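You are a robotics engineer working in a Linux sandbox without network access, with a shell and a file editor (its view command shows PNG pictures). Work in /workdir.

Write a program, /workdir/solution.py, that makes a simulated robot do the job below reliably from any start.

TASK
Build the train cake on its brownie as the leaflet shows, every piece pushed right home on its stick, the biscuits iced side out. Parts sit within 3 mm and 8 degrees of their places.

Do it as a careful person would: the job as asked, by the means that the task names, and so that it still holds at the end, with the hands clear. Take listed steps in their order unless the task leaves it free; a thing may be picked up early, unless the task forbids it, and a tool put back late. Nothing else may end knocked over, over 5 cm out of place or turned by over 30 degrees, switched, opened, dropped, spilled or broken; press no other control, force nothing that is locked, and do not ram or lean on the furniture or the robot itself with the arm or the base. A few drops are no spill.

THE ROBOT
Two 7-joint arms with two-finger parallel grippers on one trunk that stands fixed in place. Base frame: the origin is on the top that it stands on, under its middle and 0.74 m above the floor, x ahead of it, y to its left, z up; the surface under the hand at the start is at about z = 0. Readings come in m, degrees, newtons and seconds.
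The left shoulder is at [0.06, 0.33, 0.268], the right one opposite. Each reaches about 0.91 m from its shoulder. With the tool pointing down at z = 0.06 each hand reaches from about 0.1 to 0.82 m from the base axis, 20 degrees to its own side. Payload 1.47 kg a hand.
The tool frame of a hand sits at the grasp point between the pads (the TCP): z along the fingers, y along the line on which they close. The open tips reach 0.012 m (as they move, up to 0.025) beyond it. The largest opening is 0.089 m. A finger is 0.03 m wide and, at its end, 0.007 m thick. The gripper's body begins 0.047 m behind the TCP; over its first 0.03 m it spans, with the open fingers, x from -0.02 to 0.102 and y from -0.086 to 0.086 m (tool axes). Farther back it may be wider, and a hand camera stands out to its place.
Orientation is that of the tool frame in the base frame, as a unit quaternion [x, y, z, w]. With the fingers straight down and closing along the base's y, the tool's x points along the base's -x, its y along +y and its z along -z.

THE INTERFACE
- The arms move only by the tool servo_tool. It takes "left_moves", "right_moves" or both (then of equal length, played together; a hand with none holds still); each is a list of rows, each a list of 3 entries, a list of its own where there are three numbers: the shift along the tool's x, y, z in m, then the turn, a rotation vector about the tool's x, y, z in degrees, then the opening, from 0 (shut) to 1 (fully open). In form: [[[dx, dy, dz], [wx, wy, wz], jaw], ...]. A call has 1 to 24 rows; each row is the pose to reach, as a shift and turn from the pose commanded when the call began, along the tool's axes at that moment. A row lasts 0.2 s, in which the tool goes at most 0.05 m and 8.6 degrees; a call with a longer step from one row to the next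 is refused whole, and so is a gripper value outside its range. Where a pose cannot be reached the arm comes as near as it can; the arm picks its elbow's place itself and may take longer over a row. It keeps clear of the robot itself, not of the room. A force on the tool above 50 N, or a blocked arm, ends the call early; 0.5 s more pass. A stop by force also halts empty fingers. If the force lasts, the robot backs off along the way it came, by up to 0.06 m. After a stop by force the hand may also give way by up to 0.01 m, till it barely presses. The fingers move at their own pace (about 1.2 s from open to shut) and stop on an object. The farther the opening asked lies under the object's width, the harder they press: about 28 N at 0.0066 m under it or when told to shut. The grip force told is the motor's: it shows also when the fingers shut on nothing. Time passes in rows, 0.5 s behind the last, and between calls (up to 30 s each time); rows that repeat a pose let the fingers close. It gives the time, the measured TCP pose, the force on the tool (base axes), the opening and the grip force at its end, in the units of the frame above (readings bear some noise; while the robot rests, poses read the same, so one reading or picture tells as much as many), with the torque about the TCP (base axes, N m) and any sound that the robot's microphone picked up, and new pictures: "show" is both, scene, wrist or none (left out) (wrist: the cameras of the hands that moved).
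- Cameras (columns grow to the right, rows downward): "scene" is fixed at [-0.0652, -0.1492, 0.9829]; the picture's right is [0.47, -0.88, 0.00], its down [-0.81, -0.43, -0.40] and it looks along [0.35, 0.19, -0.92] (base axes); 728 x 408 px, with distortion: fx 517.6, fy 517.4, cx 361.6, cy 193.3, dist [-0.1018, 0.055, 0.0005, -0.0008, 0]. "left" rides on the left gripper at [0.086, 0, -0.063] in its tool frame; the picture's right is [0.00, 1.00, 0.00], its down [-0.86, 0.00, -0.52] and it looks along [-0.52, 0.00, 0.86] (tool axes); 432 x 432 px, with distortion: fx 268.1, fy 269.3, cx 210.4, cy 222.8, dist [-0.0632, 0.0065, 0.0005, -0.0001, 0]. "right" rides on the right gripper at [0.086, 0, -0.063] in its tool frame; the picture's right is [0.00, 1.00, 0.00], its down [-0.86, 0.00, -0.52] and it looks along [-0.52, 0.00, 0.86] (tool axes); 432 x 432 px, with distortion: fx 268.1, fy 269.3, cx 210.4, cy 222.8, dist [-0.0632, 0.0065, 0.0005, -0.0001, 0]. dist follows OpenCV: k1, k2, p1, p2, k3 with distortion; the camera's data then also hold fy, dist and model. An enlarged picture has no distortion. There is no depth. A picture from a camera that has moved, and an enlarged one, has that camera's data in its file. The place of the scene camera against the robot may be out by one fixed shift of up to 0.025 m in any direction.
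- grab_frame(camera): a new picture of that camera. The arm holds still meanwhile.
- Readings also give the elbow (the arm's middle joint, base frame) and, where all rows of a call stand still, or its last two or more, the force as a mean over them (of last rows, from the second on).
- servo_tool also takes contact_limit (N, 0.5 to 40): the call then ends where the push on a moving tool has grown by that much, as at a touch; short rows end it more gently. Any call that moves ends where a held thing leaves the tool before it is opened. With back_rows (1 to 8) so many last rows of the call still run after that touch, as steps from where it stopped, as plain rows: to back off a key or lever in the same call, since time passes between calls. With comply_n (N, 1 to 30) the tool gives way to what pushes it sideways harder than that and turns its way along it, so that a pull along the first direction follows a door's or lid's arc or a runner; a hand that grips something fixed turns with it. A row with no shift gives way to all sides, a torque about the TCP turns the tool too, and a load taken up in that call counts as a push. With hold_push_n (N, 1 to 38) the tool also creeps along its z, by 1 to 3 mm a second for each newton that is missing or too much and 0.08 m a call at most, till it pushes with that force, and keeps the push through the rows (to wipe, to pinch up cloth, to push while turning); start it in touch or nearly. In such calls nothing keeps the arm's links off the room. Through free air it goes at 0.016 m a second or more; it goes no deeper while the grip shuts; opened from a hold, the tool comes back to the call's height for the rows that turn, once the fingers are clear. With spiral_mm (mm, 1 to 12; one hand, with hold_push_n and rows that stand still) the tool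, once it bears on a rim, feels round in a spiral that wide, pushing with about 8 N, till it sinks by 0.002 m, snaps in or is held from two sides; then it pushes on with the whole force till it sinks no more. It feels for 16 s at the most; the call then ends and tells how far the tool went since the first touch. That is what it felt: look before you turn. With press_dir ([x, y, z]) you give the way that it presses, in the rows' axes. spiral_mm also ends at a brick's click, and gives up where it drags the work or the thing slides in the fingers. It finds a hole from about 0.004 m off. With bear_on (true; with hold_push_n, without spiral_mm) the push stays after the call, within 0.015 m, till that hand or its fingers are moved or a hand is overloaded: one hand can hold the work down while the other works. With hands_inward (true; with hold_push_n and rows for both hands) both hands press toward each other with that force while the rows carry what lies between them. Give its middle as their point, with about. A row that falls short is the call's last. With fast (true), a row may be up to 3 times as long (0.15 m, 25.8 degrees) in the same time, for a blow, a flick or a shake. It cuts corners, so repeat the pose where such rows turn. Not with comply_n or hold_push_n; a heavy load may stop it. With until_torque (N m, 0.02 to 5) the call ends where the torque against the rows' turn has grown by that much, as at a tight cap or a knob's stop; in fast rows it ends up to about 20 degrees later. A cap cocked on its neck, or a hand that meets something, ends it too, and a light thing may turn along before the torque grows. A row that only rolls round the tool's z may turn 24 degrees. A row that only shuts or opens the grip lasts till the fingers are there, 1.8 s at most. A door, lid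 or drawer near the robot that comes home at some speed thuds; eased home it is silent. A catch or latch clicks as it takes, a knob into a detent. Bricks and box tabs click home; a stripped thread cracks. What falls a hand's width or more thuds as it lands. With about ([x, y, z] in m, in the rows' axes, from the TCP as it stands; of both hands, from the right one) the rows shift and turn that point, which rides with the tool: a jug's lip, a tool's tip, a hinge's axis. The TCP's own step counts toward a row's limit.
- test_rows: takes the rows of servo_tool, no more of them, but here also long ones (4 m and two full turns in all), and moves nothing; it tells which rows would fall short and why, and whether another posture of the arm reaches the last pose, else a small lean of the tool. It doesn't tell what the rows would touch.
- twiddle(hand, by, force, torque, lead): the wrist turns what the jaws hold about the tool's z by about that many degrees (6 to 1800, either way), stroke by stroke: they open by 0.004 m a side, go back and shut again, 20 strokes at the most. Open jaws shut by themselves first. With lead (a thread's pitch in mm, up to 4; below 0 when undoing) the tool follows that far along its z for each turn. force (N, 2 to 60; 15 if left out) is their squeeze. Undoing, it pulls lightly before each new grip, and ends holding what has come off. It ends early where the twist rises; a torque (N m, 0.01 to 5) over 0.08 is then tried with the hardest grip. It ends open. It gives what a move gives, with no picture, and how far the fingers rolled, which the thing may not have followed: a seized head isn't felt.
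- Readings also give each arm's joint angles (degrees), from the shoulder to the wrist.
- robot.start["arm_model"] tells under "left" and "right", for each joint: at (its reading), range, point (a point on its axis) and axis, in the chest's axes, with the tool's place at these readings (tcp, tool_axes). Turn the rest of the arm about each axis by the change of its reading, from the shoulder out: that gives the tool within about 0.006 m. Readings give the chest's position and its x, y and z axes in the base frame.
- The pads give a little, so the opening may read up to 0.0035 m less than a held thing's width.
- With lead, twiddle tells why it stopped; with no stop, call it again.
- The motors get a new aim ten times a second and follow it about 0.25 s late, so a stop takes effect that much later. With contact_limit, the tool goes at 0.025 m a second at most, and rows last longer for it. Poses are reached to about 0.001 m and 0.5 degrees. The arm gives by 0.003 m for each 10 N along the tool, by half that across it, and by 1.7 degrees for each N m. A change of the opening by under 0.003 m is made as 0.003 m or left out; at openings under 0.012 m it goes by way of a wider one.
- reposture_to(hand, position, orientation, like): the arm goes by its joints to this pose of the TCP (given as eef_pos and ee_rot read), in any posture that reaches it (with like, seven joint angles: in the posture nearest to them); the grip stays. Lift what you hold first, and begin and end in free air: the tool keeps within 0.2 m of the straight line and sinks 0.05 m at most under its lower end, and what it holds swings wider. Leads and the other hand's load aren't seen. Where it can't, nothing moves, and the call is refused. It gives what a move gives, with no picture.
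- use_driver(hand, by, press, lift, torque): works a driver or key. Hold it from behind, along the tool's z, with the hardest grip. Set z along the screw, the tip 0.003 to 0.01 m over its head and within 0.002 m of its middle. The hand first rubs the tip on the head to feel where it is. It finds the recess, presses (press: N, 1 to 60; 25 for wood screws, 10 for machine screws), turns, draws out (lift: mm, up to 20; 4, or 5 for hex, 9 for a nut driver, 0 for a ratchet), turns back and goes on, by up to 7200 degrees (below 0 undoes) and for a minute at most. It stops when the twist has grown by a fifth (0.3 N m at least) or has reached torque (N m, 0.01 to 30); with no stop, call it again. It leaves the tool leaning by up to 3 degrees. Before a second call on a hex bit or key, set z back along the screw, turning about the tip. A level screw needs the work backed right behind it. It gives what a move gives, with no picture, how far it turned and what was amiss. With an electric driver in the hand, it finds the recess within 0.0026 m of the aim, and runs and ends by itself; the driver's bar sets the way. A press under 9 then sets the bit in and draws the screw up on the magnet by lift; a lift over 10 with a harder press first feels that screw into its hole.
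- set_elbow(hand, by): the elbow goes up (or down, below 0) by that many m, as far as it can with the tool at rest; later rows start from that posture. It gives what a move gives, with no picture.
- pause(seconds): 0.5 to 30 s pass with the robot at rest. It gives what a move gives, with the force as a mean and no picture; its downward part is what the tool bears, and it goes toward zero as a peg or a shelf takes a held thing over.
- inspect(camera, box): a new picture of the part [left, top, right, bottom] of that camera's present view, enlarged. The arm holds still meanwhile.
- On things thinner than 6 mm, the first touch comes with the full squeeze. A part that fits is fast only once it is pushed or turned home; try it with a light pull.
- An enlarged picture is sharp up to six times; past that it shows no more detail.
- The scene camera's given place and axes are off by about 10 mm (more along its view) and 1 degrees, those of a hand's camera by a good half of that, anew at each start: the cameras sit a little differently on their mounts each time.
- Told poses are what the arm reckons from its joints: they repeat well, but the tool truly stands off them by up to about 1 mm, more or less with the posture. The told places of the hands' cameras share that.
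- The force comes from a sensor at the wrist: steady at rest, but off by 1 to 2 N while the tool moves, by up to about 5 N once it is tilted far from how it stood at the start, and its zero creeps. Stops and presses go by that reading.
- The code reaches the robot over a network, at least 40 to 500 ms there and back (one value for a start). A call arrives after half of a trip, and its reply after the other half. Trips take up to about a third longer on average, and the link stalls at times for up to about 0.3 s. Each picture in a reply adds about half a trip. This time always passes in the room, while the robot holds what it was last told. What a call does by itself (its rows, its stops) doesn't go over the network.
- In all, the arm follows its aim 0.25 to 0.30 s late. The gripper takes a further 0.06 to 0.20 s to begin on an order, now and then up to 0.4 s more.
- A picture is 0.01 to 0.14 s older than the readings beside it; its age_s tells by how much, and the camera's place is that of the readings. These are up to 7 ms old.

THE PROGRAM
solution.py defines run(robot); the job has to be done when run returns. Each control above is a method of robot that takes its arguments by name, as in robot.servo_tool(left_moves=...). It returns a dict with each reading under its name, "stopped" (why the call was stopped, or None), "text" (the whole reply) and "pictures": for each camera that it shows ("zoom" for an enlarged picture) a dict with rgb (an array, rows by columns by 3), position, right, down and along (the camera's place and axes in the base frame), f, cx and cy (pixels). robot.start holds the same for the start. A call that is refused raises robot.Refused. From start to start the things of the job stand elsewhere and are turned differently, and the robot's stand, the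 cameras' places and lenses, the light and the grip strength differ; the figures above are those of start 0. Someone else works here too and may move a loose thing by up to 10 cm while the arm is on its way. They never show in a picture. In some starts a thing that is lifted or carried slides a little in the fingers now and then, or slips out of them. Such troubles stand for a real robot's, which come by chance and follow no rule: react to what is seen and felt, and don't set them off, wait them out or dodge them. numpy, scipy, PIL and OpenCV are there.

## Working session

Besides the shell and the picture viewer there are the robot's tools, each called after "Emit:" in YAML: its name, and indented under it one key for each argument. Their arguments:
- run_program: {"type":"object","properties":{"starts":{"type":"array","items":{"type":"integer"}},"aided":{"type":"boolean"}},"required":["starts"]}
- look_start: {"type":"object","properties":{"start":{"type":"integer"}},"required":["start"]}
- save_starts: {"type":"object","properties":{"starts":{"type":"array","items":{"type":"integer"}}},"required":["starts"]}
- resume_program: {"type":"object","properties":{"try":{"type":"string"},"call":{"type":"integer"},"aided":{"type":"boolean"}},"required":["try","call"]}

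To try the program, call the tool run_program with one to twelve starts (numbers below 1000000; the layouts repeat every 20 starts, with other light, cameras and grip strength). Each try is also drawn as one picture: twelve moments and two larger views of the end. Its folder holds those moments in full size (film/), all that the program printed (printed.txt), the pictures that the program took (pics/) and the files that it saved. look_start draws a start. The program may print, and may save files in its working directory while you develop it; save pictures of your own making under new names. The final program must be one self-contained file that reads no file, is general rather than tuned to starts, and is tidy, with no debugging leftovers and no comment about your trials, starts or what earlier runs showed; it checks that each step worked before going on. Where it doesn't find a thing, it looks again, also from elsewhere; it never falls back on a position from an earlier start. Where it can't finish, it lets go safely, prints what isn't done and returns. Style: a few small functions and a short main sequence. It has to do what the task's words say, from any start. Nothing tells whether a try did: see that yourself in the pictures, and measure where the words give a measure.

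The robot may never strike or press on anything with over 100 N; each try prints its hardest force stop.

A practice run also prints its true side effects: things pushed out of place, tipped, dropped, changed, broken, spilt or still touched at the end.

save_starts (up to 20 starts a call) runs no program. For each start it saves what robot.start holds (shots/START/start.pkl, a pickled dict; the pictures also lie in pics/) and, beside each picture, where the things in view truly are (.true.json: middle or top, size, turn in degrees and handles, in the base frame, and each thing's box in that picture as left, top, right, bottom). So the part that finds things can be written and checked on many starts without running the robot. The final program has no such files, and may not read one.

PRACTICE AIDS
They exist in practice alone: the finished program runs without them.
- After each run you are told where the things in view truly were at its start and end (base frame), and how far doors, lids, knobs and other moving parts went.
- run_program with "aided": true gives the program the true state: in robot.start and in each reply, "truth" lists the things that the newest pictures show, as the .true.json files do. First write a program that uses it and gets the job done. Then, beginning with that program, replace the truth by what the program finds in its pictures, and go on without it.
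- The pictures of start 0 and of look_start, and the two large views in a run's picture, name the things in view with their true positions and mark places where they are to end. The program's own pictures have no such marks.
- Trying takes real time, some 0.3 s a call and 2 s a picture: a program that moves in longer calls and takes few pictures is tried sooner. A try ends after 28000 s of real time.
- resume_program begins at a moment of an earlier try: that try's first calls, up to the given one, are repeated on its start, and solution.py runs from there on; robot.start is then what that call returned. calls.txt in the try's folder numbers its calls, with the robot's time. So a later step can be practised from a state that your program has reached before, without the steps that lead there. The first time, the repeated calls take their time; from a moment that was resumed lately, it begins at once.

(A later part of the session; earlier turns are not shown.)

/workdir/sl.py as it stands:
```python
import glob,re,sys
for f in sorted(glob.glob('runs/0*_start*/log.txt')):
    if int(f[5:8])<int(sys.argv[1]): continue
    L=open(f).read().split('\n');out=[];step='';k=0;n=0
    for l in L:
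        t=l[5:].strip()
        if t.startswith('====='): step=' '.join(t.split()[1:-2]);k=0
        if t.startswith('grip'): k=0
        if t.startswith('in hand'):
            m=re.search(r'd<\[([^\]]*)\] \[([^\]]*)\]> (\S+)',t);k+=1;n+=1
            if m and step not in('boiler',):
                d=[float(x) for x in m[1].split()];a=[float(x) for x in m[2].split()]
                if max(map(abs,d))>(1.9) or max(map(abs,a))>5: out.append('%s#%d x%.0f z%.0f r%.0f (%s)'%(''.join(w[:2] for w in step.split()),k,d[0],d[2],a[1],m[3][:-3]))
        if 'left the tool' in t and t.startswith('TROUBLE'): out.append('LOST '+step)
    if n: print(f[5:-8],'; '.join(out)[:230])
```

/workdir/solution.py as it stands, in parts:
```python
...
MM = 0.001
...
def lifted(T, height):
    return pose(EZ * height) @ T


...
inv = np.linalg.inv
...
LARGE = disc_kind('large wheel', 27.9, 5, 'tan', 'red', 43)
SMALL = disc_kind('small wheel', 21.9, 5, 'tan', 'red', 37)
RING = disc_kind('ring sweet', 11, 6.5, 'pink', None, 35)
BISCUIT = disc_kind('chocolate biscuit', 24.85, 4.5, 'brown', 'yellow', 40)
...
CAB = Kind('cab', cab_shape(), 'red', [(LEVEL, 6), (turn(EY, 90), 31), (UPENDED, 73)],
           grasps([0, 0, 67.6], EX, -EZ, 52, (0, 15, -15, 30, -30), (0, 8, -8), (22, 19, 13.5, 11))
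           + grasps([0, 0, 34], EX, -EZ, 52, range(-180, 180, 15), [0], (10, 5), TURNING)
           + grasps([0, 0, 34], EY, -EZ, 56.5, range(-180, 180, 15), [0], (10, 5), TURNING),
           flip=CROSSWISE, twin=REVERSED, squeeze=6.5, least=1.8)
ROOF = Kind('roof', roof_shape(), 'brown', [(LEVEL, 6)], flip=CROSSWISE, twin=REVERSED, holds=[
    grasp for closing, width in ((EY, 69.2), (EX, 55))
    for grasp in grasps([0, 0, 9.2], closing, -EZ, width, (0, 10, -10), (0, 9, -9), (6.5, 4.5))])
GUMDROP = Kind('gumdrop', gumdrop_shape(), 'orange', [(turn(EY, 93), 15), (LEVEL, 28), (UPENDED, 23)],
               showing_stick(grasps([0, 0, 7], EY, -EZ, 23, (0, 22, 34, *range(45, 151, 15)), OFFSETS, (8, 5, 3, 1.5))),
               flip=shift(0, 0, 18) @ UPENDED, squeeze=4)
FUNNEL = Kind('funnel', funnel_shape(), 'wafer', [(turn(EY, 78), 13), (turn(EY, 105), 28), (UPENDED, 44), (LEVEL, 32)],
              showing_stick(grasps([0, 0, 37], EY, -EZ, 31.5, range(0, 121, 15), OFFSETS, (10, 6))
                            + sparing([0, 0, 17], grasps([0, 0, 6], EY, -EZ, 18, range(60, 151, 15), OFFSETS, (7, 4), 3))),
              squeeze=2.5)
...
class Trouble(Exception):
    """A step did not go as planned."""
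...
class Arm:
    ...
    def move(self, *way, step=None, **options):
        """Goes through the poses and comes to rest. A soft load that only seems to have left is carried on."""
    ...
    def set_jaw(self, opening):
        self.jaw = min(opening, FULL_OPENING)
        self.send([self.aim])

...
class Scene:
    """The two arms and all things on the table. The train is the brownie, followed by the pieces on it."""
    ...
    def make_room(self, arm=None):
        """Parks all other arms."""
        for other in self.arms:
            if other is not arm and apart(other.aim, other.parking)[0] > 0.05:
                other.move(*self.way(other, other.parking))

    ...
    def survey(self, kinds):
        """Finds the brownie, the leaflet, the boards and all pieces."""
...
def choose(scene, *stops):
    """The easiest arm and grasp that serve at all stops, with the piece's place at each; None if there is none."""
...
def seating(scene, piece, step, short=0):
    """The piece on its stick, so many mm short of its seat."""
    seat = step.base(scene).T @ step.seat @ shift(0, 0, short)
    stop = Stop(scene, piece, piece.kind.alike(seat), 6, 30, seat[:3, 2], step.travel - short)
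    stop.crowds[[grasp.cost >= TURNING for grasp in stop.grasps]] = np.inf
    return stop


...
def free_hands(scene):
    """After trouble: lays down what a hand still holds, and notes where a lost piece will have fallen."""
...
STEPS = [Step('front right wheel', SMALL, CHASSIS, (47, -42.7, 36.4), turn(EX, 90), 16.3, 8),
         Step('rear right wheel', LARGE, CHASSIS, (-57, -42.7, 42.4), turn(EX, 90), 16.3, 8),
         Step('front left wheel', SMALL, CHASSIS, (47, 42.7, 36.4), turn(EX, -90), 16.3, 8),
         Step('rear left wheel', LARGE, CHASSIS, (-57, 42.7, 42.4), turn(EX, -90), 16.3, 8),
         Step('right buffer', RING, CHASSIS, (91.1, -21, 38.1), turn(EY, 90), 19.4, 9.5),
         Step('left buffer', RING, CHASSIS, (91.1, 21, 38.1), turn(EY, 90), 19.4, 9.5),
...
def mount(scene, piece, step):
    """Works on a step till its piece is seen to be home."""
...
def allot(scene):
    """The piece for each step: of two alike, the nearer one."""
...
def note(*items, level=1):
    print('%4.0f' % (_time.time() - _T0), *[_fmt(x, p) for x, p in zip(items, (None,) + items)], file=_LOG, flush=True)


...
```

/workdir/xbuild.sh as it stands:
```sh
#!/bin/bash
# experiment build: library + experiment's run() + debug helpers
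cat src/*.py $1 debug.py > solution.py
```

```bash
cd /workdir && for r in 024_start1 024_start4 024_start6 026_start8 034_start34 034_start36 034_start46 035_start68; do echo "--- $r"; grep -v "(d[0-9]*)\|flips\|evidence\|confirm" runs/$r/log.txt | grep -m1 -B3 -A5 "TROUBLE.*\(left the tool\|in the fingers\)" | cut -c1-135; done
```

```text
--- 024_start1
1521   grip 4.50 69.50 10.90
1527   in hand 0.75 12 @[-0.1 -0.6 12.9] d<[-0.3 -0.6 0.8] [-0.1 -0.8 -0.1]> 11.90
1529 plan right 0.23 grasp 0 strain [0.2] crowd [0.0] checks 2 <[371.4 -65.9 148.3] az 0 lean 1 to 154>
1532 TROUBLE stopped in row 8 (right hand): the held thing left the tool; the commanded pose is now the measured one
1549   recheck roof 0.91 @[437.2 -268.0 18.7] d<[0.1 -3.4 1.7] [-0.1 -0.4 -22.5]>
1552 plan right 1.63 grasp 0.70 strain [0.2 0.2] crowd [0.5 0.0] checks 80 <[437.2 -267.9 30.4] az -22 lean 0 to 160> <[371.4 -65.3 147
1557   above 0.96 @[437.7 -268.1 19.9] d<[0.5 -0.1 1.3] [-0.0 -0.0 0.1]> 471 471
1560   hover 0.81 @[437.4 -267.7 18.6] d<[0.2 0.2 -0.0] [-0.3 -0.1 0.3]>
1567   grip 4.50 69.50 10.70
--- 024_start4
1906   hover 0.87 @[345.5 171.1 19.8] d<[-0.2 -0.2 -0.2] [-0.1 -0.6 -0.1]>
1914   grip -0.60 32.90 0.10
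1918   grip 2.60 31.30 2.80
1920 TROUBLE stopped in row 9 (left hand): the held thing left the tool; the commanded pose is now the measured one
1937   recheck funnel 0.13 @[359.3 167.9 20.2] d<[4.3 -2.1 4.7] [-0.2 -2.6 -4.5]>
1959   search funnel 0.69 @[348.5 169.8 20.0]
1974   recheck funnel 0.77 @[348.8 170.0 19.8] d<[0.3 0.2 -0.2] [0.1 0.3 -0.1]>
1977 plan left 7.53 grasp 0.76 strain [0.6 6.0] crowd [0.2 0.0] checks 303 <[321.8 175.0 44.1] az -10 lean 19 to 170> <[265.1 0.5 148.4
1983   above 0.86 @[348.7 170.0 19.5] d<[-0.1 0.0 -0.2] [-0.1 -0.7 0.1]> 265 274
--- 024_start6
1050   in hand 0.95 1 @[-12.3 -0.3 20.7] d<[-0.5 -0.6 -1.3] [-0.0 -0.4 -0.1]> 16.30
1051   base 0.68 @[254.1 19.5 67.8] d<[0.2 -0.6 -1.4] [-0.3 -0.2 -0.2]>
1056   in hand 0.01 12 @[-19.1 -0.3 20.9] d<[-6.8 -0.0 0.2] [-0.0 -0.1 -0.0]> 16.60
1056 TROUBLE the ring sweet is not to be seen in the fingers
1058 plan right 0.11 grasp 0 strain [0.0] crowd [0.1] checks 13 <[291.1 -415.9 31.6] az -60 lean 0 to -32>
1081     out 9 push 0.10 side [0.0 0.0 0.0] g 16.10 [0.4 -0.3 -0.8]
1083     out 6 push 0.00 side [0.3 0.1 0.0] g 16.40 [0.3 -0.4 -0.2]
1085     out 3 push 0.10 side [0.1 0.1 0.0] g 16.60 [0.3 -0.3 -0.4]
1087     out 1.50 push 0.10 side [0.1 0.1 0.0] g 16.00 [0.5 -0.3 -0.4]
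--- 026_start8
1293 plan right 6.53 grasp 0.66 strain [4.3 1.4] crowd [0.1 0.0] checks 38 <[271.0 329.7 33.1] az 60 lean 49 to -120> <[200.2 -72.5 151
1305   grip -0.60 32.80 0.00
1307   grip 2.60 26.00 6.30
1308 TROUBLE stopped in row 1 (right hand): the held thing left the tool; the commanded pose is now the measured one
1325   recheck funnel 0.60 @[285.6 357.4 11.5] d<[4.3 9.2 -3.5] [0.1 0.2 -121.7]>
1330 plan right 6.46 grasp 0.66 strain [4.3 1.4] crowd [0.1 0.0] checks 36 <[269.3 331.0 33.3] az 58 lean 48 to -122> <[200.2 -72.5 151
1343   grip -0.60 32.40 0.00
1345   grip 2.60 29.60 0.10
1348   grip 5.80 26.80 0.40
--- 034_start34
1290   grip 4.50 69.50 13.10
1293   in hand 0.88 1 @[-0.2 0.2 11.0] d<[-0.4 0.2 0.6] [-0.0 -0.5 -0.1]> 12.80
1294 plan right 0.34 grasp 0 strain [0.3] crowd [0.0] checks 2 <[328.4 22.3 148.5] az 0 lean 1 to -144>
1297 TROUBLE stopped in row 11 (right hand): the held thing left the tool; the commanded pose is now the measured one
1312   recheck roof 0.90 @[281.9 -77.7 23.3] d<[5.6 2.1 6.3] [3.4 -0.7 27.3]>
1318 plan left 1.70 grasp 0.70 strain [0.4 0.2] crowd [0.2 0.2] checks 102 <[281.9 -78.6 38.2] az -63 lean 3 to -88> <[328.3 22.0 152.5
1336   grip 4.50 55.70 13.40
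1341   in hand 0.87 1 @[-1.1 0.2 15.4] d<[-0.7 0.2 0.7] [-0.0 -0.8 -0.2]> 13.70
1341 plan left 0.36 grasp 0 strain [0.2] crowd [0.1] checks 2 <[328.5 21.1 152.9] az -90 lean 0 to -44>
--- 034_start36
 768   in hand 0.94 2 @[-13.9 0.4 21.4] d<[-1.8 0.5 0.3] [0.0 2.6 0.4]> 15.80
 769   base 0.59 @[272.1 -17.6 68.7] d<[-1.1 0.4 1.5] [-0.2 -0.2 -0.0]>
 774   in hand 0.09 12 @[-11.1 0.4 26.9] d<[2.8 -0.0 5.5] [0.0 27.8 0.0]> 16.00
 774 TROUBLE the ring sweet is not to be seen in the fingers
 775 plan left 0.08 grasp 0 strain [0.1] crowd [0.0] checks 3 <[284.4 420.2 37.6] az 91 lean 3 to 95>
 794     out 9 push -0.20 side [-0.1 -0.5 0.0] g 16.60 [0.1 -0.3 0.7]
 795     out 6 push 0.10 side [0.2 0.0 0.0] g 15.70 [0.1 -0.6 0.8]
 796     out 3 push -0.30 side [0.2 -0.1 0.0] g 16.00 [0.1 -0.5 0.4]
 798     out 1.50 push -0.20 side [0.0 0.0 0.0] g 16.30 [0.5 -0.4 0.8]
--- 034_start46
 834   in hand 0.90 1 @[-12.0 -0.5 21.4] d<[-0.5 -0.9 0.1] [-0.0 0.6 -0.2]> 23.90
 835   base 0.58 @[254.3 19.5 67.9] d<[0.7 -1.1 -0.4] [-0.4 -0.0 -0.1]>
 840   in hand 0.00 12 @[-11.9 -0.5 21.7] d<[0.2 0.0 0.2] [-0.0 -0.2 0.0]> 24.40
 840 TROUBLE the ring sweet is not to be seen in the fingers
 842 plan right 0.07 grasp 0 strain [0.1] crowd [0.0] checks 3 <[284.5 -422.1 38.4] az -90 lean 0 to -75>
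 862     out 9 push 0.10 side [-0.2 0.1 0.0] g 24.60 [1.6 0.3 0.1]
 864     out 6 push 0.10 side [-0.1 -0.1 0.0] g 24.50 [1.8 0.4 0.2]
 865     out 3 push 0.00 side [0.0 -0.1 0.0] g 24.40 [1.9 0.3 0.5]
 867     out 1.50 push 0.00 side [-0.3 0.0 0.0] g 23.90 [1.8 0.5 0.7]
--- 035_start68
1420   grip 4.50 69.60 12.50
1425   in hand 0.86 12 @[-0.9 -0.6 12.4] d<[-0.4 -0.6 0.4] [-0.1 -0.8 0.0]> 12.60
1425 plan right 0.16 grasp 0 strain [0.1] crowd [0.0] checks 2 <[316.6 -86.6 147.0] az -0 lean 1 to -159>
1428 TROUBLE stopped in row 9 (right hand): the held thing left the tool; the commanded pose is now the measured one
1446   recheck roof 0.84 @[333.6 -334.0 18.6] d<[-9.5 -20.6 1.6] [-0.4 0.3 90.7]>
1457   recheck gumdrop 0.69 @[350.2 -414.8 31.0] d<[-1.0 0.8 -2.8] [0.4 -1.6 0.1]>
1459 plan right 2.78 grasp 0.70 strain [0.2 0.1] crowd [1.7 0.0] checks 162 <[333.6 -333.9 30.3] az -89 lean 0 to 96> <[316.0 -86.0 146
1469   grip 4.50 69.60 13.20
1474   in hand 0.81 12 @[-0.1 0.7 12.8] d<[-0.0 0.6 0.6] [0.4 -0.5 -0.1]> 13.10
```

```bash
cd /workdir && python sl.py 50 | cut -c1-200; grep -h "grip 4[567]\." runs/050*/log.txt | cut -c1-90 | grep -v "1[0-9]\.[0-9] .*/1[0-9]\.[0-9]" ; grep -c TROUBLE runs/050*/log.txt; awk '/===== dome/,/===== funnel/' runs/050_start75/log.txt | grep "TROUBLE\|nudge\|search\|recheck\|plan" | cut -c1-140
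```

```text
050_start67 lebu#1 x0 z-0 r5 (21)
050_start70 do#2 x2 z4 r-1 (4)
050_start71 
050_start75 
050_start76 frriwh#2 x-0 z-3 r0 (15)
050_start81 
050_start82 
050_start83 
050_start84 lebu#1 x0 z2 r2 (16); ca#2 x-0 z3 r0 (1); fu#2 x-2 z4 r-5 (3)
050_start85 lebu#1 x0 z1 r7 (16)
050_start86 do#1 x-1 z-0 r-6 (6)
050_start87 
1443   grip 47.20 45.5/4.5 45.5/3.6 45.5/4.1 45.5/3.9
1666   grip 45.50 44.1/4.0 44.1/4.7 44.1/4.8 44.1/4.3
1295   grip 47.20 48.1/1.7 48.1/2.0 48.1/2.4 48.1/1.7
1502   grip 45.50 46.1/2.7 46.1/2.3 46.1/2.4 46.1/2.1
1240   grip 47.20 48.1/2.1 48.1/2.6 48.1/2.5 48.1/2.6
1423   grip 45.50 46.4/2.4 46.4/2.0 46.4/2.0 46.4/2.7
1289   grip 47.20 48.0/2.3 48.0/1.8 48.0/2.4 48.0/2.2
1491   grip 45.50 46.5/1.8 46.5/1.9 46.5/1.7 46.5/1.7
1258   grip 47.20 48.3/2.6 48.3/2.4 48.3/2.7 48.3/2.6
1472   grip 45.50 45.9/1.9 46.5/2.2 46.5/2.1 46.5/2.3 46.5/2.8
1214   grip 47.20 48.0/2.4 48.0/2.3 48.0/1.6 48.0/2.5
1402   grip 45.50 46.5/2.4 46.5/3.0 46.5/3.2 46.5/2.9
1264   grip 47.20 48.0/3.3 48.0/2.4 48.0/2.2 48.0/2.1
1474   grip 45.50 46.0/3.1 46.0/3.1 46.0/2.9 46.0/3.1
1294   grip 47.20 48.4/1.6 48.4/1.5 48.4/1.4 48.4/0.7
1304   grip 46.30 47.6/2.7 47.6/2.5 47.6/2.7 47.6/2.2
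1535   grip 45.50 46.4/3.7 50.0/8.0 51.2/0.2 46.4/3.2 46.4/2.7 46.4/2.3 46.4/2.7
1351   grip 47.20 48.0/2.6 48.0/3.3 48.0/2.2 48.0/2.8
1565   grip 45.50 46.4/1.7 46.4/1.6 46.4/2.2 46.4/2.0
1298   grip 47.20 48.1/2.6 48.1/2.7 48.1/3.0 48.1/1.8
1508   grip 45.50 45.6/3.8 45.6/3.8 45.6/3.7 45.6/3.6
1315   grip 47.20 48.3/2.6 48.3/2.3 48.3/3.0 48.3/2.9
1497   grip 45.50 46.4/2.2 46.4/1.5 46.4/2.0 46.4/2.0
1260   grip 47.20 48.1/3.2 48.1/3.3 48.1/2.8 48.1/3.5
1467   grip 45.50 46.1/2.6 46.1/2.2 46.1/2.6 46.1/3.1
runs/050_start67/log.txt:0
runs/050_start70/log.txt:0
runs/050_start71/log.txt:0
runs/050_start75/log.txt:1
runs/050_start76/log.txt:1
runs/050_start81/log.txt:0
runs/050_start82/log.txt:0
runs/050_start83/log.txt:0
runs/050_start84/log.txt:0
runs/050_start85/log.txt:0
runs/050_start86/log.txt:1
runs/050_start87/log.txt:0
1668   recheck gumdrop 0.66 @[271.8 -194.3 27.4] d<[0.8 1.3 0.6] [7.1 -2.6 0.1]>
1677 plan right 6.04 grasp 2.50 strain [0.8 1.3] crowd [0.0 1.4] checks 827 <[274.6 -197.2 57.8] az -47 lean 22 to -47> <[253.5 94.1 136.6] 
1683 TROUBLE the gumdrop has been moved
1698   recheck gumdrop 0.00 @[270.8 -197.7 27.7] d<[-1.0 -3.4 0.3] [0.2 -0.1 0.0]>
1711   search gumdrop 0.61 @[332.4 -184.2 19.3]
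1724   recheck gumdrop 0.66 @[338.2 -184.7 26.2] d<[5.9 -0.5 6.9] az -8 lean 73 to -11>
1724 no plan 2 0
1724 no plan 2 0
1724 no plan 2 0
1739 plan left 5.07 grasp 2.70 strain [1.1] crowd [1.3] checks 1247 <[257.8 93.9 136.7] az -169 lean 22 to -169>
1740 plan right 6.93 grasp 1.40 strain [1.0 3.7] crowd [0.7 0.2] checks 88 <[349.0 -183.7 40.0] az 5 lean 22 to 5> <[340.0 -332.3 33.9] az -
1759 plan right 3.85 grasp 0 strain [3.7] crowd [0.2] checks 2 <[334.4 -333.1 33.8] az -89 lean 42 to 91>
1796   recheck gumdrop 0.64 @[333.2 -336.8 11.8] d<[-2.5 3.5 -1.2] [3.7 0.2 3.3]>
1799 no plan 2 522
1807 plan right 15.70 grasp 2.16 strain [8.0 2.3] crowd [2.3 0.9] checks 516 <[334.8 -362.1 26.2] az 94 lean 63 to -86> <[240.4 95.0 137.9] 
1829 no plan 1 22
1829 plan right 2.53 grasp 0 strain [2.1] crowd [0.5] checks 13 <[241.0 95.3 139.2] az 176 lean 32 to 176>
```

```bash
cd /workdir && cat > x_drop.py <<'E'


def run(robot):
    import random
    scene = Scene(robot)
    rnd = random.Random(int(robot.start['pictures']['left']['f'] * 1000))
    scene.survey([step.kind for step in STEPS])
    pieces, dropped = allot(scene), set()
    global push_on
    plain = push_on

    def dropping(scene, arm, step):
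        if step not in dropped and step.kind in DROP:
            dropped.add(step)
            plan = next(filter(None, (choose(scene, seating(scene, arm.load, step, short)) for short in step.shorts)), None)
            if plan:
                way = scene.way(arm, lifted(plan.places[0] @ inv(arm.held), 0.05))
                k = rnd.choice([1, 1, 1, 2, 3, 4])
                arm.move(*way[:k])
                note('DROP', step.name, k, arm.load)
                jaw = arm.jaw
                arm.set_jaw(arm.width + 8 * MM)
                arm.set_jaw(jaw)
                raise Trouble('the held thing left the tool')
        return plain(scene, arm, step)
    push_on = dropping
    DROP = (SMALL, LARGE, RING, BISCUIT, CAB, ROOF, GUMDROP, FUNNEL)
    for step in STEPS:
        note('=====', step.name, scene.arms[0].read['time'], scene.arms[1].read['time'])
        try:
            mount(scene, pieces[step], step)
            note('RESULT ok', step.name)
        except (Trouble, StopIteration) as trouble:
            note('RESULT FAIL', step.name, trouble)
            with contextlib.suppress(Trouble):
                free_hands(scene)
    scene.make_room()
E
./xbuild.sh x_drop.py && python -c "import ast;ast.parse(open('solution.py').read())"
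```

```text
(no output)
```

Emit:
run_program:
  starts: [20,21,22,23,25,27,29,30]

```text
start 20: the program ran to its end; ended at 6568 s after 3158 calls; force stops 22, the hardest at 78 N; side effects: none; picture: runs/051_start20/film.png
truly, at the start (base frame, m): brownie chassis middle [0.253, 0.019, 0.069], turned -89.0 degrees; small biscuit wheel middle [0.208, 0.186, 0.037], turned -94.0 degrees; large biscuit wheel middle [0.214, 0.27, 0.043], turned -94.0 degrees; ring sweet middle [0.219, 0.35, 0.035], turned -94.0 degrees; small biscuit wheel middle [0.195, -0.133, 0.037], turned -92.0 degrees; large biscuit wheel middle [0.192, -0.218, 0.043], turned -92.0 degrees; ring sweet middle [0.189, -0.298, 0.035], turned -92.0 degrees; swiss roll boiler middle [0.277, 0.355, 0.033], turned -10.0 degrees; chocolate biscuit middle [0.264, -0.301, 0.04], turned -92.0 degrees; cake cab middle [0.313, -0.115, 0.042], turned 125.0 degrees; chocolate roof middle [0.377, -0.226, 0.019], turned 58.0 degrees; wafer funnel middle [0.26, 0.228, 0.019], turned 11.0 degrees; gumdrop dome middle [0.375, -0.309, 0.028], turned 13.0 degrees; train cake leaflet middle [0.539, -0.007, 0.133], turned -90.0 degrees; second train cake board middle [0.272, -0.221, 0.016], turned -92.0 degrees; first train cake board middle [0.293, 0.265, 0.016], turned -94.0 degrees
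truly, at the end (base frame, m): brownie chassis middle [0.254, 0.018, 0.069], turned -89.0 degrees; small biscuit wheel middle [0.207, 0.061, 0.036], turned -179.0 degrees; large biscuit wheel middle [0.311, 0.062, 0.042], turned -179.0 degrees; ring sweet middle [0.162, 0.038, 0.037], turned -89.0 degrees; small biscuit wheel middle [0.374, 0.26, 0.013], turned 92.0 degrees; large biscuit wheel middle [0.312, -0.024, 0.042], turned -179.0 degrees; ring sweet middle [0.163, -0.004, 0.037], turned 91.0 degrees; swiss roll boiler middle [0.221, 0.018, 0.081], turned -89.0 degrees; chocolate biscuit middle [0.282, -0.221, 0.013], turned 144.0 degrees; cake cab middle [0.315, 0.018, 0.09], turned 91.0 degrees; chocolate roof middle [0.314, 0.019, 0.135], turned 91.0 degrees; wafer funnel middle [0.567, 0.306, 0.011], turned 47.0 degrees; gumdrop dome middle [0.658, -0.286, 0.011], turned -164.0 degrees
CRASH, see log

start 21: the program ran to its end; ended at 20329 s after 9614 calls; force stops 0; side effects: tc small1 on the floor; tc buffer1 on the floor; picture: runs/051_start21/film.png
truly, at the start (base frame, m): brownie chassis middle [0.313, -0.066, 0.069], turned -90.0 degrees; small biscuit wheel middle [0.267, 0.082, 0.037], turned -83.0 degrees; large biscuit wheel middle [0.258, 0.166, 0.043], turned -83.0 degrees; small biscuit wheel middle [0.245, -0.23, 0.037], turned -90.0 degrees; large biscuit wheel middle [0.245, -0.315, 0.043], turned -90.0 degrees; ring sweet middle [0.245, -0.395, 0.035], turned -90.0 degrees; swiss roll boiler middle [0.382, 0.102, 0.033], turned 150.0 degrees; chocolate biscuit middle [0.32, -0.395, 0.04], turned -90.0 degrees; cake cab middle [0.311, -0.203, 0.042], turned 61.0 degrees; chocolate roof middle [0.438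, -0.268, 0.019], turned 67.0 degrees; wafer funnel middle [0.358, 0.229, 0.019], turned -117.0 degrees; gumdrop dome middle [0.292, -0.27, 0.028], turned -39.0 degrees; train cake leaflet middle [0.598, 0.017, 0.133], turned -88.0 degrees; first train cake board middle [0.337, 0.175, 0.016], turned -83.0 degrees; second train cake board middle [0.325, -0.315, 0.016], turned -90.0 degrees
truly, at the end (base frame, m): brownie chassis middle [0.285, -0.064, 0.069], turned -88.0 degrees; small biscuit wheel middle [0.295, 0.037, 0.011], turned -140.0 degrees; large biscuit wheel middle [0.341, -0.02, 0.042], turned -178.0 degrees; ring sweet middle [0.276, 0.375, 0.011], turned 180.0 degrees; large biscuit wheel middle [0.343, -0.106, 0.042], turned -178.0 degrees; ring sweet middle [-0.326, -0.899, -0.729], turned -179.0 degrees; swiss roll boiler middle [0.252, -0.065, 0.081], turned -88.0 degrees; chocolate biscuit middle [0.318, -0.163, 0.025], turned -88.0 degrees; cake cab middle [0.355, -0.245, 0.042], turned 0.0 degrees; chocolate roof middle [0.438, -0.268, 0.019], turned 67.0 degrees; wafer funnel middle [0.233, -0.066, 0.117], turned -47.0 degrees; gumdrop dome middle [0.292, -0.27, 0.028], turned -39.0 degrees

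start 22: the program ran to its end; ended at 6341 s after 3712 calls; force stops 0; side effects: none; picture: runs/051_start22/film.png
truly, at the start (base frame, m): brownie chassis middle [0.304, -0.028, 0.069], turned -88.0 degrees; small biscuit wheel middle [0.245, 0.13, 0.037], turned -90.0 degrees; large biscuit wheel middle [0.245, 0.215, 0.043], turned -90.0 degrees; ring sweet middle [0.245, 0.295, 0.035], turned -90.0 degrees; small biscuit wheel middle [0.245, -0.18, 0.037], turned -90.0 degrees; large biscuit wheel middle [0.245, -0.265, 0.043], turned -90.0 degrees; ring sweet middle [0.245, -0.345, 0.035], turned -90.0 degrees; swiss roll boiler middle [0.433, 0.141, 0.033], turned 83.0 degrees; chocolate biscuit middle [0.32, -0.345, 0.04], turned -90.0 degrees; cake cab middle [0.328, -0.163, 0.042], turned 100.0 degrees; chocolate roof middle [0.424, -0.193, 0.019], turned 36.0 degrees; wafer funnel middle [0.317, 0.319, 0.019], turned -14.0 degrees; gumdrop dome middle [0.302, -0.29, 0.028], turned 112.0 degrees; train cake leaflet middle [0.605, -0.025, 0.133], turned -90.0 degrees; first train cake board middle [0.325, 0.215, 0.016], turned -90.0 degrees; second train cake board middle [0.325, -0.265, 0.016], turned -90.0 degrees
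truly, at the end (base frame, m): brownie chassis middle [0.306, -0.028, 0.069], turned -88.0 degrees; ring sweet middle [0.213, -0.01, 0.037], turned -88.0 degrees; small biscuit wheel middle [0.261, -0.073, 0.036], turned 2.0 degrees; large biscuit wheel middle [0.268, -0.295, 0.024], turned -161.0 degrees; ring sweet middle [0.444, -0.439, 0.007], turned 157.0 degrees; swiss roll boiler middle [0.274, -0.029, 0.081], turned -88.0 degrees; chocolate biscuit middle [0.225, -0.031, 0.082], turned -88.0 degrees; cake cab middle [0.366, -0.025, 0.09], turned 92.0 degrees; chocolate roof middle [0.367, -0.026, 0.135], turned 92.0 degrees; wafer funnel middle [0.255, -0.029, 0.117], turned -48.0 degrees; gumdrop dome middle [0.308, -0.028, 0.107], turned -2.0 degrees

start 23: the program ran to its end; ended at 11691 s after 6217 calls; force stops 11, the hardest at 68 N; side effects: none; picture: runs/051_start23/film.png
truly, at the start (base frame, m): brownie chassis middle [0.235, 0.028, 0.069], turned 96.0 degrees; small biscuit wheel middle [0.245, 0.18, 0.037], turned -90.0 degrees; large biscuit wheel middle [0.245, 0.265, 0.043], turned -90.0 degrees; ring sweet middle [0.245, 0.345, 0.035], turned -90.0 degrees; small biscuit wheel middle [0.248, -0.15, 0.037], turned -85.0 degrees; large biscuit wheel middle [0.255, -0.235, 0.043], turned -85.0 degrees; ring sweet middle [0.261, -0.315, 0.035], turned -85.0 degrees; swiss roll boiler middle [0.34, 0.162, 0.033], turned -93.0 degrees; chocolate biscuit middle [0.336, -0.309, 0.04], turned -85.0 degrees; cake cab middle [0.339, -0.116, 0.042], turned 77.0 degrees; chocolate roof middle [0.354, -0.232, 0.019], turned 24.0 degrees; wafer funnel middle [0.295, 0.304, 0.019], turned 40.0 degrees; gumdrop dome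 middle [0.432, -0.275, 0.028], turned -1.0 degrees; train cake leaflet middle [0.601, 0.039, 0.133], turned -92.0 degrees; second train cake board middle [0.335, -0.229, 0.016], turned -85.0 degrees; first train cake board middle [0.325, 0.265, 0.016], turned -90.0 degrees
truly, at the end (base frame, m): brownie chassis middle [0.234, 0.028, 0.069], turned 96.0 degrees; large biscuit wheel middle [0.279, 0.317, 0.013], turned 34.0 degrees; ring sweet middle [0.245, 0.345, 0.035], turned -90.0 degrees; ring sweet middle [0.323, 0.059, 0.038], turned 96.0 degrees; swiss roll boiler middle [0.34, 0.162, 0.033], turned -93.0 degrees; chocolate biscuit middle [0.336, -0.309, 0.04], turned -85.0 degrees; cake cab middle [0.175, 0.022, 0.09], turned -83.0 degrees; chocolate roof middle [0.175, 0.021, 0.135], turned 96.0 degrees; wafer funnel middle [0.239, 0.405, 0.014], turned 37.0 degrees; gumdrop dome middle [0.432, -0.275, 0.028], turned -1.0 degrees

start 25: the program ran to its end; ended at 12562 s after 5956 calls; force stops 11, the hardest at 85 N; side effects: none; picture: runs/051_start25/film.png
truly, at the start (base frame, m): brownie chassis middle [0.321, -0.004, 0.069], turned -91.0 degrees; small biscuit wheel middle [0.254, 0.136, 0.037], turned -84.0 degrees; large biscuit wheel middle [0.245, 0.22, 0.043], turned -84.0 degrees; ring sweet middle [0.236, 0.3, 0.035], turned -84.0 degrees; small biscuit wheel middle [0.245, -0.18, 0.037], turned -90.0 degrees; large biscuit wheel middle [0.245, -0.265, 0.043], turned -90.0 degrees; ring sweet middle [0.245, -0.345, 0.035], turned -90.0 degrees; swiss roll boiler middle [0.296, 0.236, 0.033], turned 14.0 degrees; chocolate biscuit middle [0.32, -0.345, 0.04], turned -90.0 degrees; cake cab middle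 [0.328, -0.184, 0.042], turned 116.0 degrees; chocolate roof middle [0.439, -0.151, 0.019], turned -167.0 degrees; wafer funnel middle [0.351, 0.138, 0.019], turned 66.0 degrees; gumdrop dome middle [0.507, -0.357, 0.011], turned 114.0 degrees; train cake leaflet middle [0.605, -0.025, 0.133], turned -90.0 degrees; second train cake board middle [0.325, -0.265, 0.016], turned -90.0 degrees; first train cake board middle [0.324, 0.229, 0.016], turned -84.0 degrees
truly, at the end (base frame, m): brownie chassis middle [0.321, -0.004, 0.069], turned -91.0 degrees; small biscuit wheel middle [0.274, 0.04, 0.036], turned 179.0 degrees; large biscuit wheel middle [0.342, 0.061, 0.017], turned 34.0 degrees; ring sweet middle [0.23, 0.018, 0.038], turned -91.0 degrees; small biscuit wheel middle [0.248, -0.058, 0.033], turned 27.0 degrees; large biscuit wheel middle [0.284, -0.349, 0.023], turned -163.0 degrees; ring sweet middle [0.289, -0.21, 0.015], turned -166.0 degrees; swiss roll boiler middle [0.288, -0.004, 0.081], turned -90.0 degrees; chocolate biscuit middle [0.339, -0.285, 0.013], turned 86.0 degrees; cake cab middle [0.381, -0.005, 0.09], turned 89.0 degrees; chocolate roof middle [0.381, -0.005, 0.135], turned -90.0 degrees; wafer funnel middle [0.269, -0.003, 0.117], turned -127.0 degrees

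start 27: the program ran to its end; ended at 3604 s after 1956 calls; force stops 10, the hardest at 63 N; side effects: none; picture: runs/051_start27/film.png
truly, at the start (base frame, m): brownie chassis middle [0.318, 0.064, 0.069], turned -91.0 degrees; small biscuit wheel middle [0.231, 0.234, 0.037], turned -92.0 degrees; large biscuit wheel middle [0.233, 0.319, 0.043], turned -92.0 degrees; ring sweet middle [0.236, 0.399, 0.035], turned -92.0 degrees; small biscuit wheel middle [0.247, -0.098, 0.037], turned -90.0 degrees; large biscuit wheel middle [0.248, -0.183, 0.043], turned -90.0 degrees; ring sweet middle [0.248, -0.263, 0.035], turned -90.0 degrees; swiss roll boiler middle [0.389, 0.266, 0.033], turned -22.0 degrees; chocolate biscuit middle [0.323, -0.262, 0.04], turned -90.0 degrees; cake cab middle [0.313, -0.186, 0.042], turned -59.0 degrees; chocolate roof middle [0.311, -0.072, 0.019], turned 97.0 degrees; wafer funnel middle [0.469, 0.454, 0.03], turned 165.0 degrees; gumdrop dome middle [0.424, -0.225, 0.028], turned 129.0 degrees; second train cake board middle [0.328, -0.182, 0.016], turned -90.0 degrees; train cake leaflet middle [0.593, 0.092, 0.133], turned -88.0 degrees; first train cake board middle [0.313, 0.317, 0.016], turned -92.0 degrees
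truly, at the end (base frame, m): brownie chassis middle [0.318, 0.065, 0.069], turned -91.0 degrees; ring sweet middle [0.227, 0.088, 0.038], turned -91.0 degrees; small biscuit wheel middle [0.271, 0.023, 0.036], turned -1.0 degrees; large biscuit wheel middle [0.375, 0.021, 0.042], turned 179.0 degrees; ring sweet middle [0.227, 0.046, 0.038], turned -91.0 degrees; swiss roll boiler middle [0.286, 0.066, 0.081], turned -91.0 degrees; chocolate biscuit middle [0.236, 0.066, 0.082], turned 90.0 degrees; cake cab middle [0.378, 0.064, 0.09], turned 89.0 degrees; chocolate roof middle [0.379, 0.064, 0.135], turned 89.0 degrees; wafer funnel middle [0.268, 0.066, 0.117], turned 11.0 degrees

start 29: the program ran to its end; ended at 12485 s after 6472 calls; force stops 0; side effects: none; picture: runs/051_start29/film.png
truly, at the start (base frame, m): brownie chassis middle [0.26, 0.014, 0.069], turned -96.0 degrees; small biscuit wheel middle [0.194, 0.178, 0.037], turned -97.0 degrees; large biscuit wheel middle [0.204, 0.263, 0.043], turned -97.0 degrees; ring sweet middle [0.213, 0.342, 0.035], turned -97.0 degrees; small biscuit wheel middle [0.203, -0.137, 0.037], turned -96.0 degrees; large biscuit wheel middle [0.194, -0.222, 0.043], turned -96.0 degrees; ring sweet middle [0.185, -0.301, 0.035], turned -96.0 degrees; swiss roll boiler middle [0.371, 0.189, 0.033], turned 21.0 degrees; chocolate biscuit middle [0.26, -0.309, 0.04], turned -96.0 degrees; cake cab middle [0.259, -0.137, 0.042], turned 77.0 degrees; chocolate roof middle [0.381, -0.257, 0.019], turned -93.0 degrees; wafer funnel middle [0.302, 0.345, 0.019], turned -53.0 degrees; gumdrop dome middle [0.36, -0.135, 0.028], turned -9.0 degrees; train cake leaflet middle [0.539, 0.0, 0.133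], turned -90.0 degrees; second train cake board middle [0.273, -0.23, 0.016], turned -96.0 degrees; first train cake board middle [0.283, 0.253, 0.016], turned -97.0 degrees
truly, at the end (base frame, m): brownie chassis middle [0.277, 0.01, 0.069], turned -93.0 degrees; small biscuit wheel middle [0.232, 0.056, 0.036], turned 177.0 degrees; large biscuit wheel middle [0.273, 0.14, 0.013], turned 8.0 degrees; ring sweet middle [0.126, 0.363, 0.007], turned 58.0 degrees; small biscuit wheel middle [0.227, -0.03, 0.036], turned -3.0 degrees; large biscuit wheel middle [0.331, -0.036, 0.042], turned -3.0 degrees; ring sweet middle [0.17, 0.01, 0.019], turned 80.0 degrees; swiss roll boiler middle [0.324, 0.231, 0.033], turned -180.0 degrees; cake cab middle [0.337, 0.006, 0.09], turned -93.0 degrees; chocolate roof middle [0.337, 0.006, 0.135], turned -94.0 degrees; wafer funnel middle [0.302, 0.345, 0.019], turned -53.0 degrees; gumdrop dome middle [0.379, -0.082, 0.019], turned 31.0 degrees

start 30: the program ran to its end; ended at 4897 s after 2703 calls; force stops 0; side effects: tc front on the floor; picture: runs/051_start30/film.png
truly, at the start (base frame, m): brownie chassis middle [0.32, -0.087, 0.069], turned -92.0 degrees; small biscuit wheel middle [0.255, 0.083, 0.037], turned -95.0 degrees; large biscuit wheel middle [0.262, 0.168, 0.043], turned -95.0 degrees; ring sweet middle [0.268, 0.248, 0.035], turned -95.0 degrees; small biscuit wheel middle [0.23, -0.243, 0.037], turned -87.0 degrees; large biscuit wheel middle [0.235, -0.328, 0.043], turned -87.0 degrees; ring sweet middle [0.239, -0.408, 0.035], turned -87.0 degrees; swiss roll boiler middle [0.38, 0.131, 0.033], turned 71.0 degrees; chocolate biscuit middle [0.314, -0.404, 0.04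], turned -87.0 degrees; cake cab middle [0.345, -0.246, 0.042], turned 42.0 degrees; chocolate roof middle [0.38, -0.325, 0.019], turned 3.0 degrees; wafer funnel middle [0.415, 0.209, 0.019], turned -85.0 degrees; gumdrop dome middle [0.311, -0.341, 0.028], turned 125.0 degrees; train cake leaflet middle [0.587, -0.113, 0.133], turned -88.0 degrees; second train cake board middle [0.315, -0.323, 0.016], turned -87.0 degrees; first train cake board middle [0.342, 0.162, 0.016], turned -95.0 degrees
truly, at the end (base frame, m): brownie chassis middle [0.32, -0.088, 0.069], turned -92.0 degrees; small biscuit wheel middle [0.275, -0.043, 0.036], turned 178.0 degrees; large biscuit wheel middle [0.379, -0.047, 0.042], turned -2.0 degrees; ring sweet middle [0.23, -0.063, 0.038], turned 88.0 degrees; small biscuit wheel middle [0.272, -0.129, 0.036], turned 178.0 degrees; large biscuit wheel middle [0.376, -0.133, 0.042], turned -2.0 degrees; ring sweet middle [0.228, -0.105, 0.037], turned 88.0 degrees; swiss roll boiler middle [0.287, -0.086, 0.081], turned -92.0 degrees; cake cab middle [0.38, -0.09, 0.09], turned 88.0 degrees; chocolate roof middle [0.381, -0.091, 0.135], turned 88.0 degrees; wafer funnel middle [0.268, -0.085, 0.117], turned -83.0 degrees; gumdrop dome middle [0.322, -0.088, 0.107], turned -51.0 degrees; second train cake board middle [0.315, -0.323, 0.016], turned -87.0 degrees
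```

```bash
cd /workdir; for s in 20 21 22 23 25 27 29 30; do echo "--- $s"; grep "RESULT\|DROP" runs/051_start$s/log.txt | sed 's/RESULT //' | awk '{t=$1; $1=""; printf "%s|%s", t, $0; if ($2!="DROP") printf "\n"; else printf " "}' | cut -c1-150; done; tail -22 runs/051_start20/log.txt | cut -c1-160
```

```text
--- 20
815| DROP front right wheel 2 @[210.0 162.3 208.5] 953| ok front right wheel
1006| DROP rear right wheel 4 @[264.7 163.3 206.3] 1158| ok rear right wheel
1201| DROP front left wheel 1 @[194.9 -133.3 207.9] 4366| FAIL front left wheel the front left wheel could not be put on
4422| DROP rear left wheel 1 @[191.5 -218.2 209.8] 4525| ok rear left wheel
4602| DROP right buffer 1 @[220.3 348.8 198.4] 4719| ok right buffer
4806| DROP left buffer 4 @[175.3 -150.1 197.1] 4898| ok left buffer
5746| ok boiler
5798| DROP boiler door 3 @[233.3 -192.0 209.1] 8705| FAIL boiler door the boiler door could not be put on
8755| DROP cab 1 @[312.5 -114.9 215.9] 8848| ok cab
8891| DROP roof 1 @[377.4 -224.8 207.9] 8986| ok roof
9034| DROP dome 1 @[368.9 -309.5 218.9] 9227| FAIL dome the dome could not be put on
9268| DROP funnel 1 @[470.1 334.8 227.0] 9415| FAIL funnel the funnel could not be put on
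--- 21
945| DROP front right wheel 2 @[268.4 64.3 208.0] 3241| FAIL front right wheel the front right wheel could not be put on
3306| DROP rear right wheel 4 @[316.1 69.4 204.4] 3416| ok rear right wheel
3458| DROP front left wheel 1 @[243.5 -229.6 207.5] 5267| FAIL front left wheel the front left wheel could not be put on
5318| DROP rear left wheel 1 @[244.7 -314.6 203.0] 5438| ok rear left wheel
5503| DROP right buffer 1 @[248.2 245.9 200.3] 7127| FAIL right buffer the right buffer could not be put on
7203| DROP left buffer 4 @[246.5 -247.7 201.7] 9579| FAIL left buffer the left buffer could not be put on
9760| ok boiler
9819| DROP boiler door 3 @[321.3 -275.9 207.5] 12488| FAIL boiler door the boiler door could not be put on
15537| FAIL cab the cab could not be put on
18444| FAIL roof the roof could not be put on
21350| FAIL dome the dome could not be put on
21398| DROP funnel 1 @[357.7 229.2 225.7] 21581| ok funnel
--- 22
775| DROP front right wheel 2 @[247.9 108.8 208.1] 1028| ok front right wheel
1073| DROP rear right wheel 4 @[304.8 113.2 206.8] 1216| ok rear right wheel
1253| DROP front left wheel 1 @[245.3 -179.9 207.5] 1337| ok front left wheel
1386| DROP rear left wheel 1 @[244.5 -265.0 205.9] 5234| FAIL rear left wheel the rear left wheel could not be put on
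5283| DROP right buffer 1 @[245.2 295.3 199.4] 5396| ok right buffer
5494| DROP left buffer 4 @[229.4 -196.5 196.6] 6354| FAIL left buffer the left buffer could not be put on
6478| ok boiler
6550| DROP boiler door 3 @[302.1 -234.0 209.1] 7959| ok boiler door
8004| DROP cab 1 @[327.8 -164.1 215.6] 8124| ok cab
8167| DROP roof 1 @[425.1 -193.8 207.1] 8257| ok roof
8492| DROP dome 1 @[350.8 125.0 201.4] 8695| ok dome
8728| DROP funnel 1 @[317.2 318.2 227.3] 8817| ok funnel
--- 23
816| DROP front right wheel 2 @[256.6 -125.0 207.4] 3249| FAIL front right wheel the front right wheel could not be put on
3300| DROP rear right wheel 4 @[221.2 -124.4 206.8] 3492| ok rear right wheel
3528| DROP front left wheel 1 @[243.9 180.3 207.5] 3869| FAIL front left wheel the front left wheel could not be put on
3925| DROP rear left wheel 1 @[244.4 265.1 207.2] 7279| FAIL rear left wheel the rear left wheel could not be put on
10170| FAIL right buffer the right buffer could not be put on
10211| DROP left buffer 1 @[262.0 -314.3 201.2] 10349| ok left buffer
13184| FAIL boiler the boiler could not be put on
13202| FAIL boiler door
13243| DROP cab 4 @[256.2 -46.5 215.5] 13524| ok cab
13562| DROP roof 3 @[296.5 -145.7 181.5] 13715| ok roof
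13727| FAIL dome
13993| FAIL funnel
--- 25
898| DROP front right wheel 2 @[259.2 118.9 207.7] 1124| ok front right wheel
1178| DROP rear right wheel 4 @[313.2 125.0 207.3] 4934| FAIL rear right wheel the rear right wheel could not be put on
4976| DROP front left wheel 1 @[243.8 -180.0 208.4] 7357| FAIL front left wheel the front left wheel could not be put on
7415| DROP rear left wheel 1 @[243.2 -265.5 208.0] 10159| FAIL rear left wheel the rear left wheel could not be put on
10459| DROP right buffer 1 @[235.0 299.3 199.9] 10556| ok right buffer
10612| DROP left buffer 4 @[241.1 -180.5 200.1] 11127| FAIL left buffer the left buffer could not be put on
11264| ok boiler
11325| DROP boiler door 3 @[297.7 -228.3 207.6] 13470| FAIL boiler door the boiler door could not be put on
13508| DROP cab 1 @[280.4 -441.8 215.9] 13733| ok cab
13784| DROP roof 1 @[440.2 -152.6 208.3] 13926| ok roof
13990| DROP dome 1 @[506.7 -357.4 202.6] 14273| FAIL dome the dome could not be put on
15776| DROP funnel 1 @[478.7 339.7 227.2] 15962| ok funnel
--- 27
927| DROP front right wheel 2 @[239.2 212.9 207.5] 1403| ok front right wheel
1490| DROP rear right wheel 4 @[307.5 210.3 203.2] 1690| ok rear right wheel
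1735| DROP front left wheel 1 @[248.5 -97.7 208.0] 1963| ok front left wheel
2028| DROP rear left wheel 1 @[248.5 -183.3 206.0] 2288| ok rear left wheel
2339| DROP right buffer 1 @[235.4 400.4 198.8] 2465| ok right buffer
2526| DROP left buffer 4 @[239.5 -105.3 198.8] 2689| ok left buffer
2802| ok boiler
2863| DROP boiler door 3 @[289.6 -151.2 202.4] 3849| ok boiler door
3899| DROP cab 1 @[312.4 -186.4 215.9] 4049| ok cab
4096| DROP roof 1 @[311.6 -71.7 208.1] 4222| ok roof
4267| DROP dome 1 @[422.9 -226.4 190.4] 4476| FAIL dome the dome could not be put on
4520| DROP funnel 1 @[304.9 301.0 227.2] 4757| ok funnel
--- 29
891| DROP front right wheel 2 @[198.1 157.0 208.7] 1134| ok front right wheel
1189| DROP rear right wheel 4 @[254.9 165.9 208.3] 5256| FAIL rear right wheel the rear right wheel could not be put on
5310| DROP front left wheel 1 @[202.2 -136.7 207.0] 5484| ok front left wheel
5567| DROP rear left wheel 1 @[194.4 -221.1 210.2] 5833| ok rear left wheel
7568| DROP right buffer 1 @[213.8 342.2 199.2] 7919| FAIL right buffer the right buffer could not be put on
7967| DROP left buffer 4 @[177.3 -146.2 198.4] 10179| FAIL left buffer the left buffer could not be put on
13310| FAIL boiler the boiler could not be put on
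13328| FAIL boiler door
13373| DROP cab 3 @[284.4 -89.2 216.1] 14634| ok cab
14743| DROP roof 1 @[381.2 -257.8 179.9] 14974| ok roof
15019| FAIL dome
15948| FAIL funnel
--- 30
870| DROP front right wheel 2 @[260.0 61.4 207.1] 1227| ok front right wheel
1296| DROP rear right wheel 4 @[322.9 61.5 203.6] 1614| ok rear right wheel
1656| DROP front left wheel 1 @[229.6 -243.4 207.3] 2035| ok front left wheel
2097| DROP rear left wheel 1 @[485.3 -394.2 209.2] 2294| ok rear left wheel
2341| DROP right buffer 1 @[268.5 247.6 198.7] 3068| ok right buffer
3112| DROP left buffer 4 @[251.3 -260.7 202.9] 3952| ok left buffer
4077| ok boiler
4128| DROP boiler door 3 @[321.6 -291.9 208.7] 7281| FAIL boiler door the boiler door could not be put on
7375| DROP cab 1 @[344.4 -245.8 216.8] 7478| ok cab
7509| DROP roof 1 @[379.8 -323.2 180.1] 7595| ok roof
7710| DROP dome 1 @[330.9 312.5 201.8] 7800| ok dome
7836| DROP funnel 1 @[415.5 209.1 228.7] 7963| ok funnel
9358 TROUBLE stopped in row 13 (left hand): the force on the tool passed its limit at 71 N (the readings are from after the stop); the commanded pose is now the
9367 TROUBLE stopped in row 13 (left hand): the force on the tool passed its limit at 78 N (the readings are from after the stop); the commanded pose is now the
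9377 TROUBLE stopped in row 13 (left hand): the force on the tool passed its limit at 60 N (the readings are from after the stop); the commanded pose is now the
9386 TROUBLE stopped in row 13 (left hand): the force on the tool passed its limit at 71 N (the readings are from after the stop); the commanded pose is now the
9395 TROUBLE stopped in row 13 (left hand): the force on the tool passed its limit at 62 N (the readings are from after the stop); the commanded pose is now the
9404 TROUBLE stopped in row 13 (left hand): the force on the tool passed its limit at 66 N (the readings are from after the stop); the commanded pose is now the
9413 TROUBLE stopped in row 13 (left hand): the force on the tool passed its limit at 75 N (the readings are from after the stop); the commanded pose is now the
9415 RESULT FAIL funnel the funnel could not be put on
Traceback (most recent call last):
  File "solution.py", line 1862, in run
    _run(robot)
    ~~~~^^^^^^^
  File "solution.py", line 1811, in run
    scene.make_room()
    ~~~~~~~~~~~~~~~^^
  File "solution.py", line 1020, in make_room
    other.move(*self.way(other, other.parking))
    ~~~~~~~~~~^^^^^^^^^^^^^^^^^^^^^^^^^^^^^^^^^
  File "solution.py", line 920, in move
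    raise Trouble(stopped)
<run_path>.Trouble: the arm fell short
```

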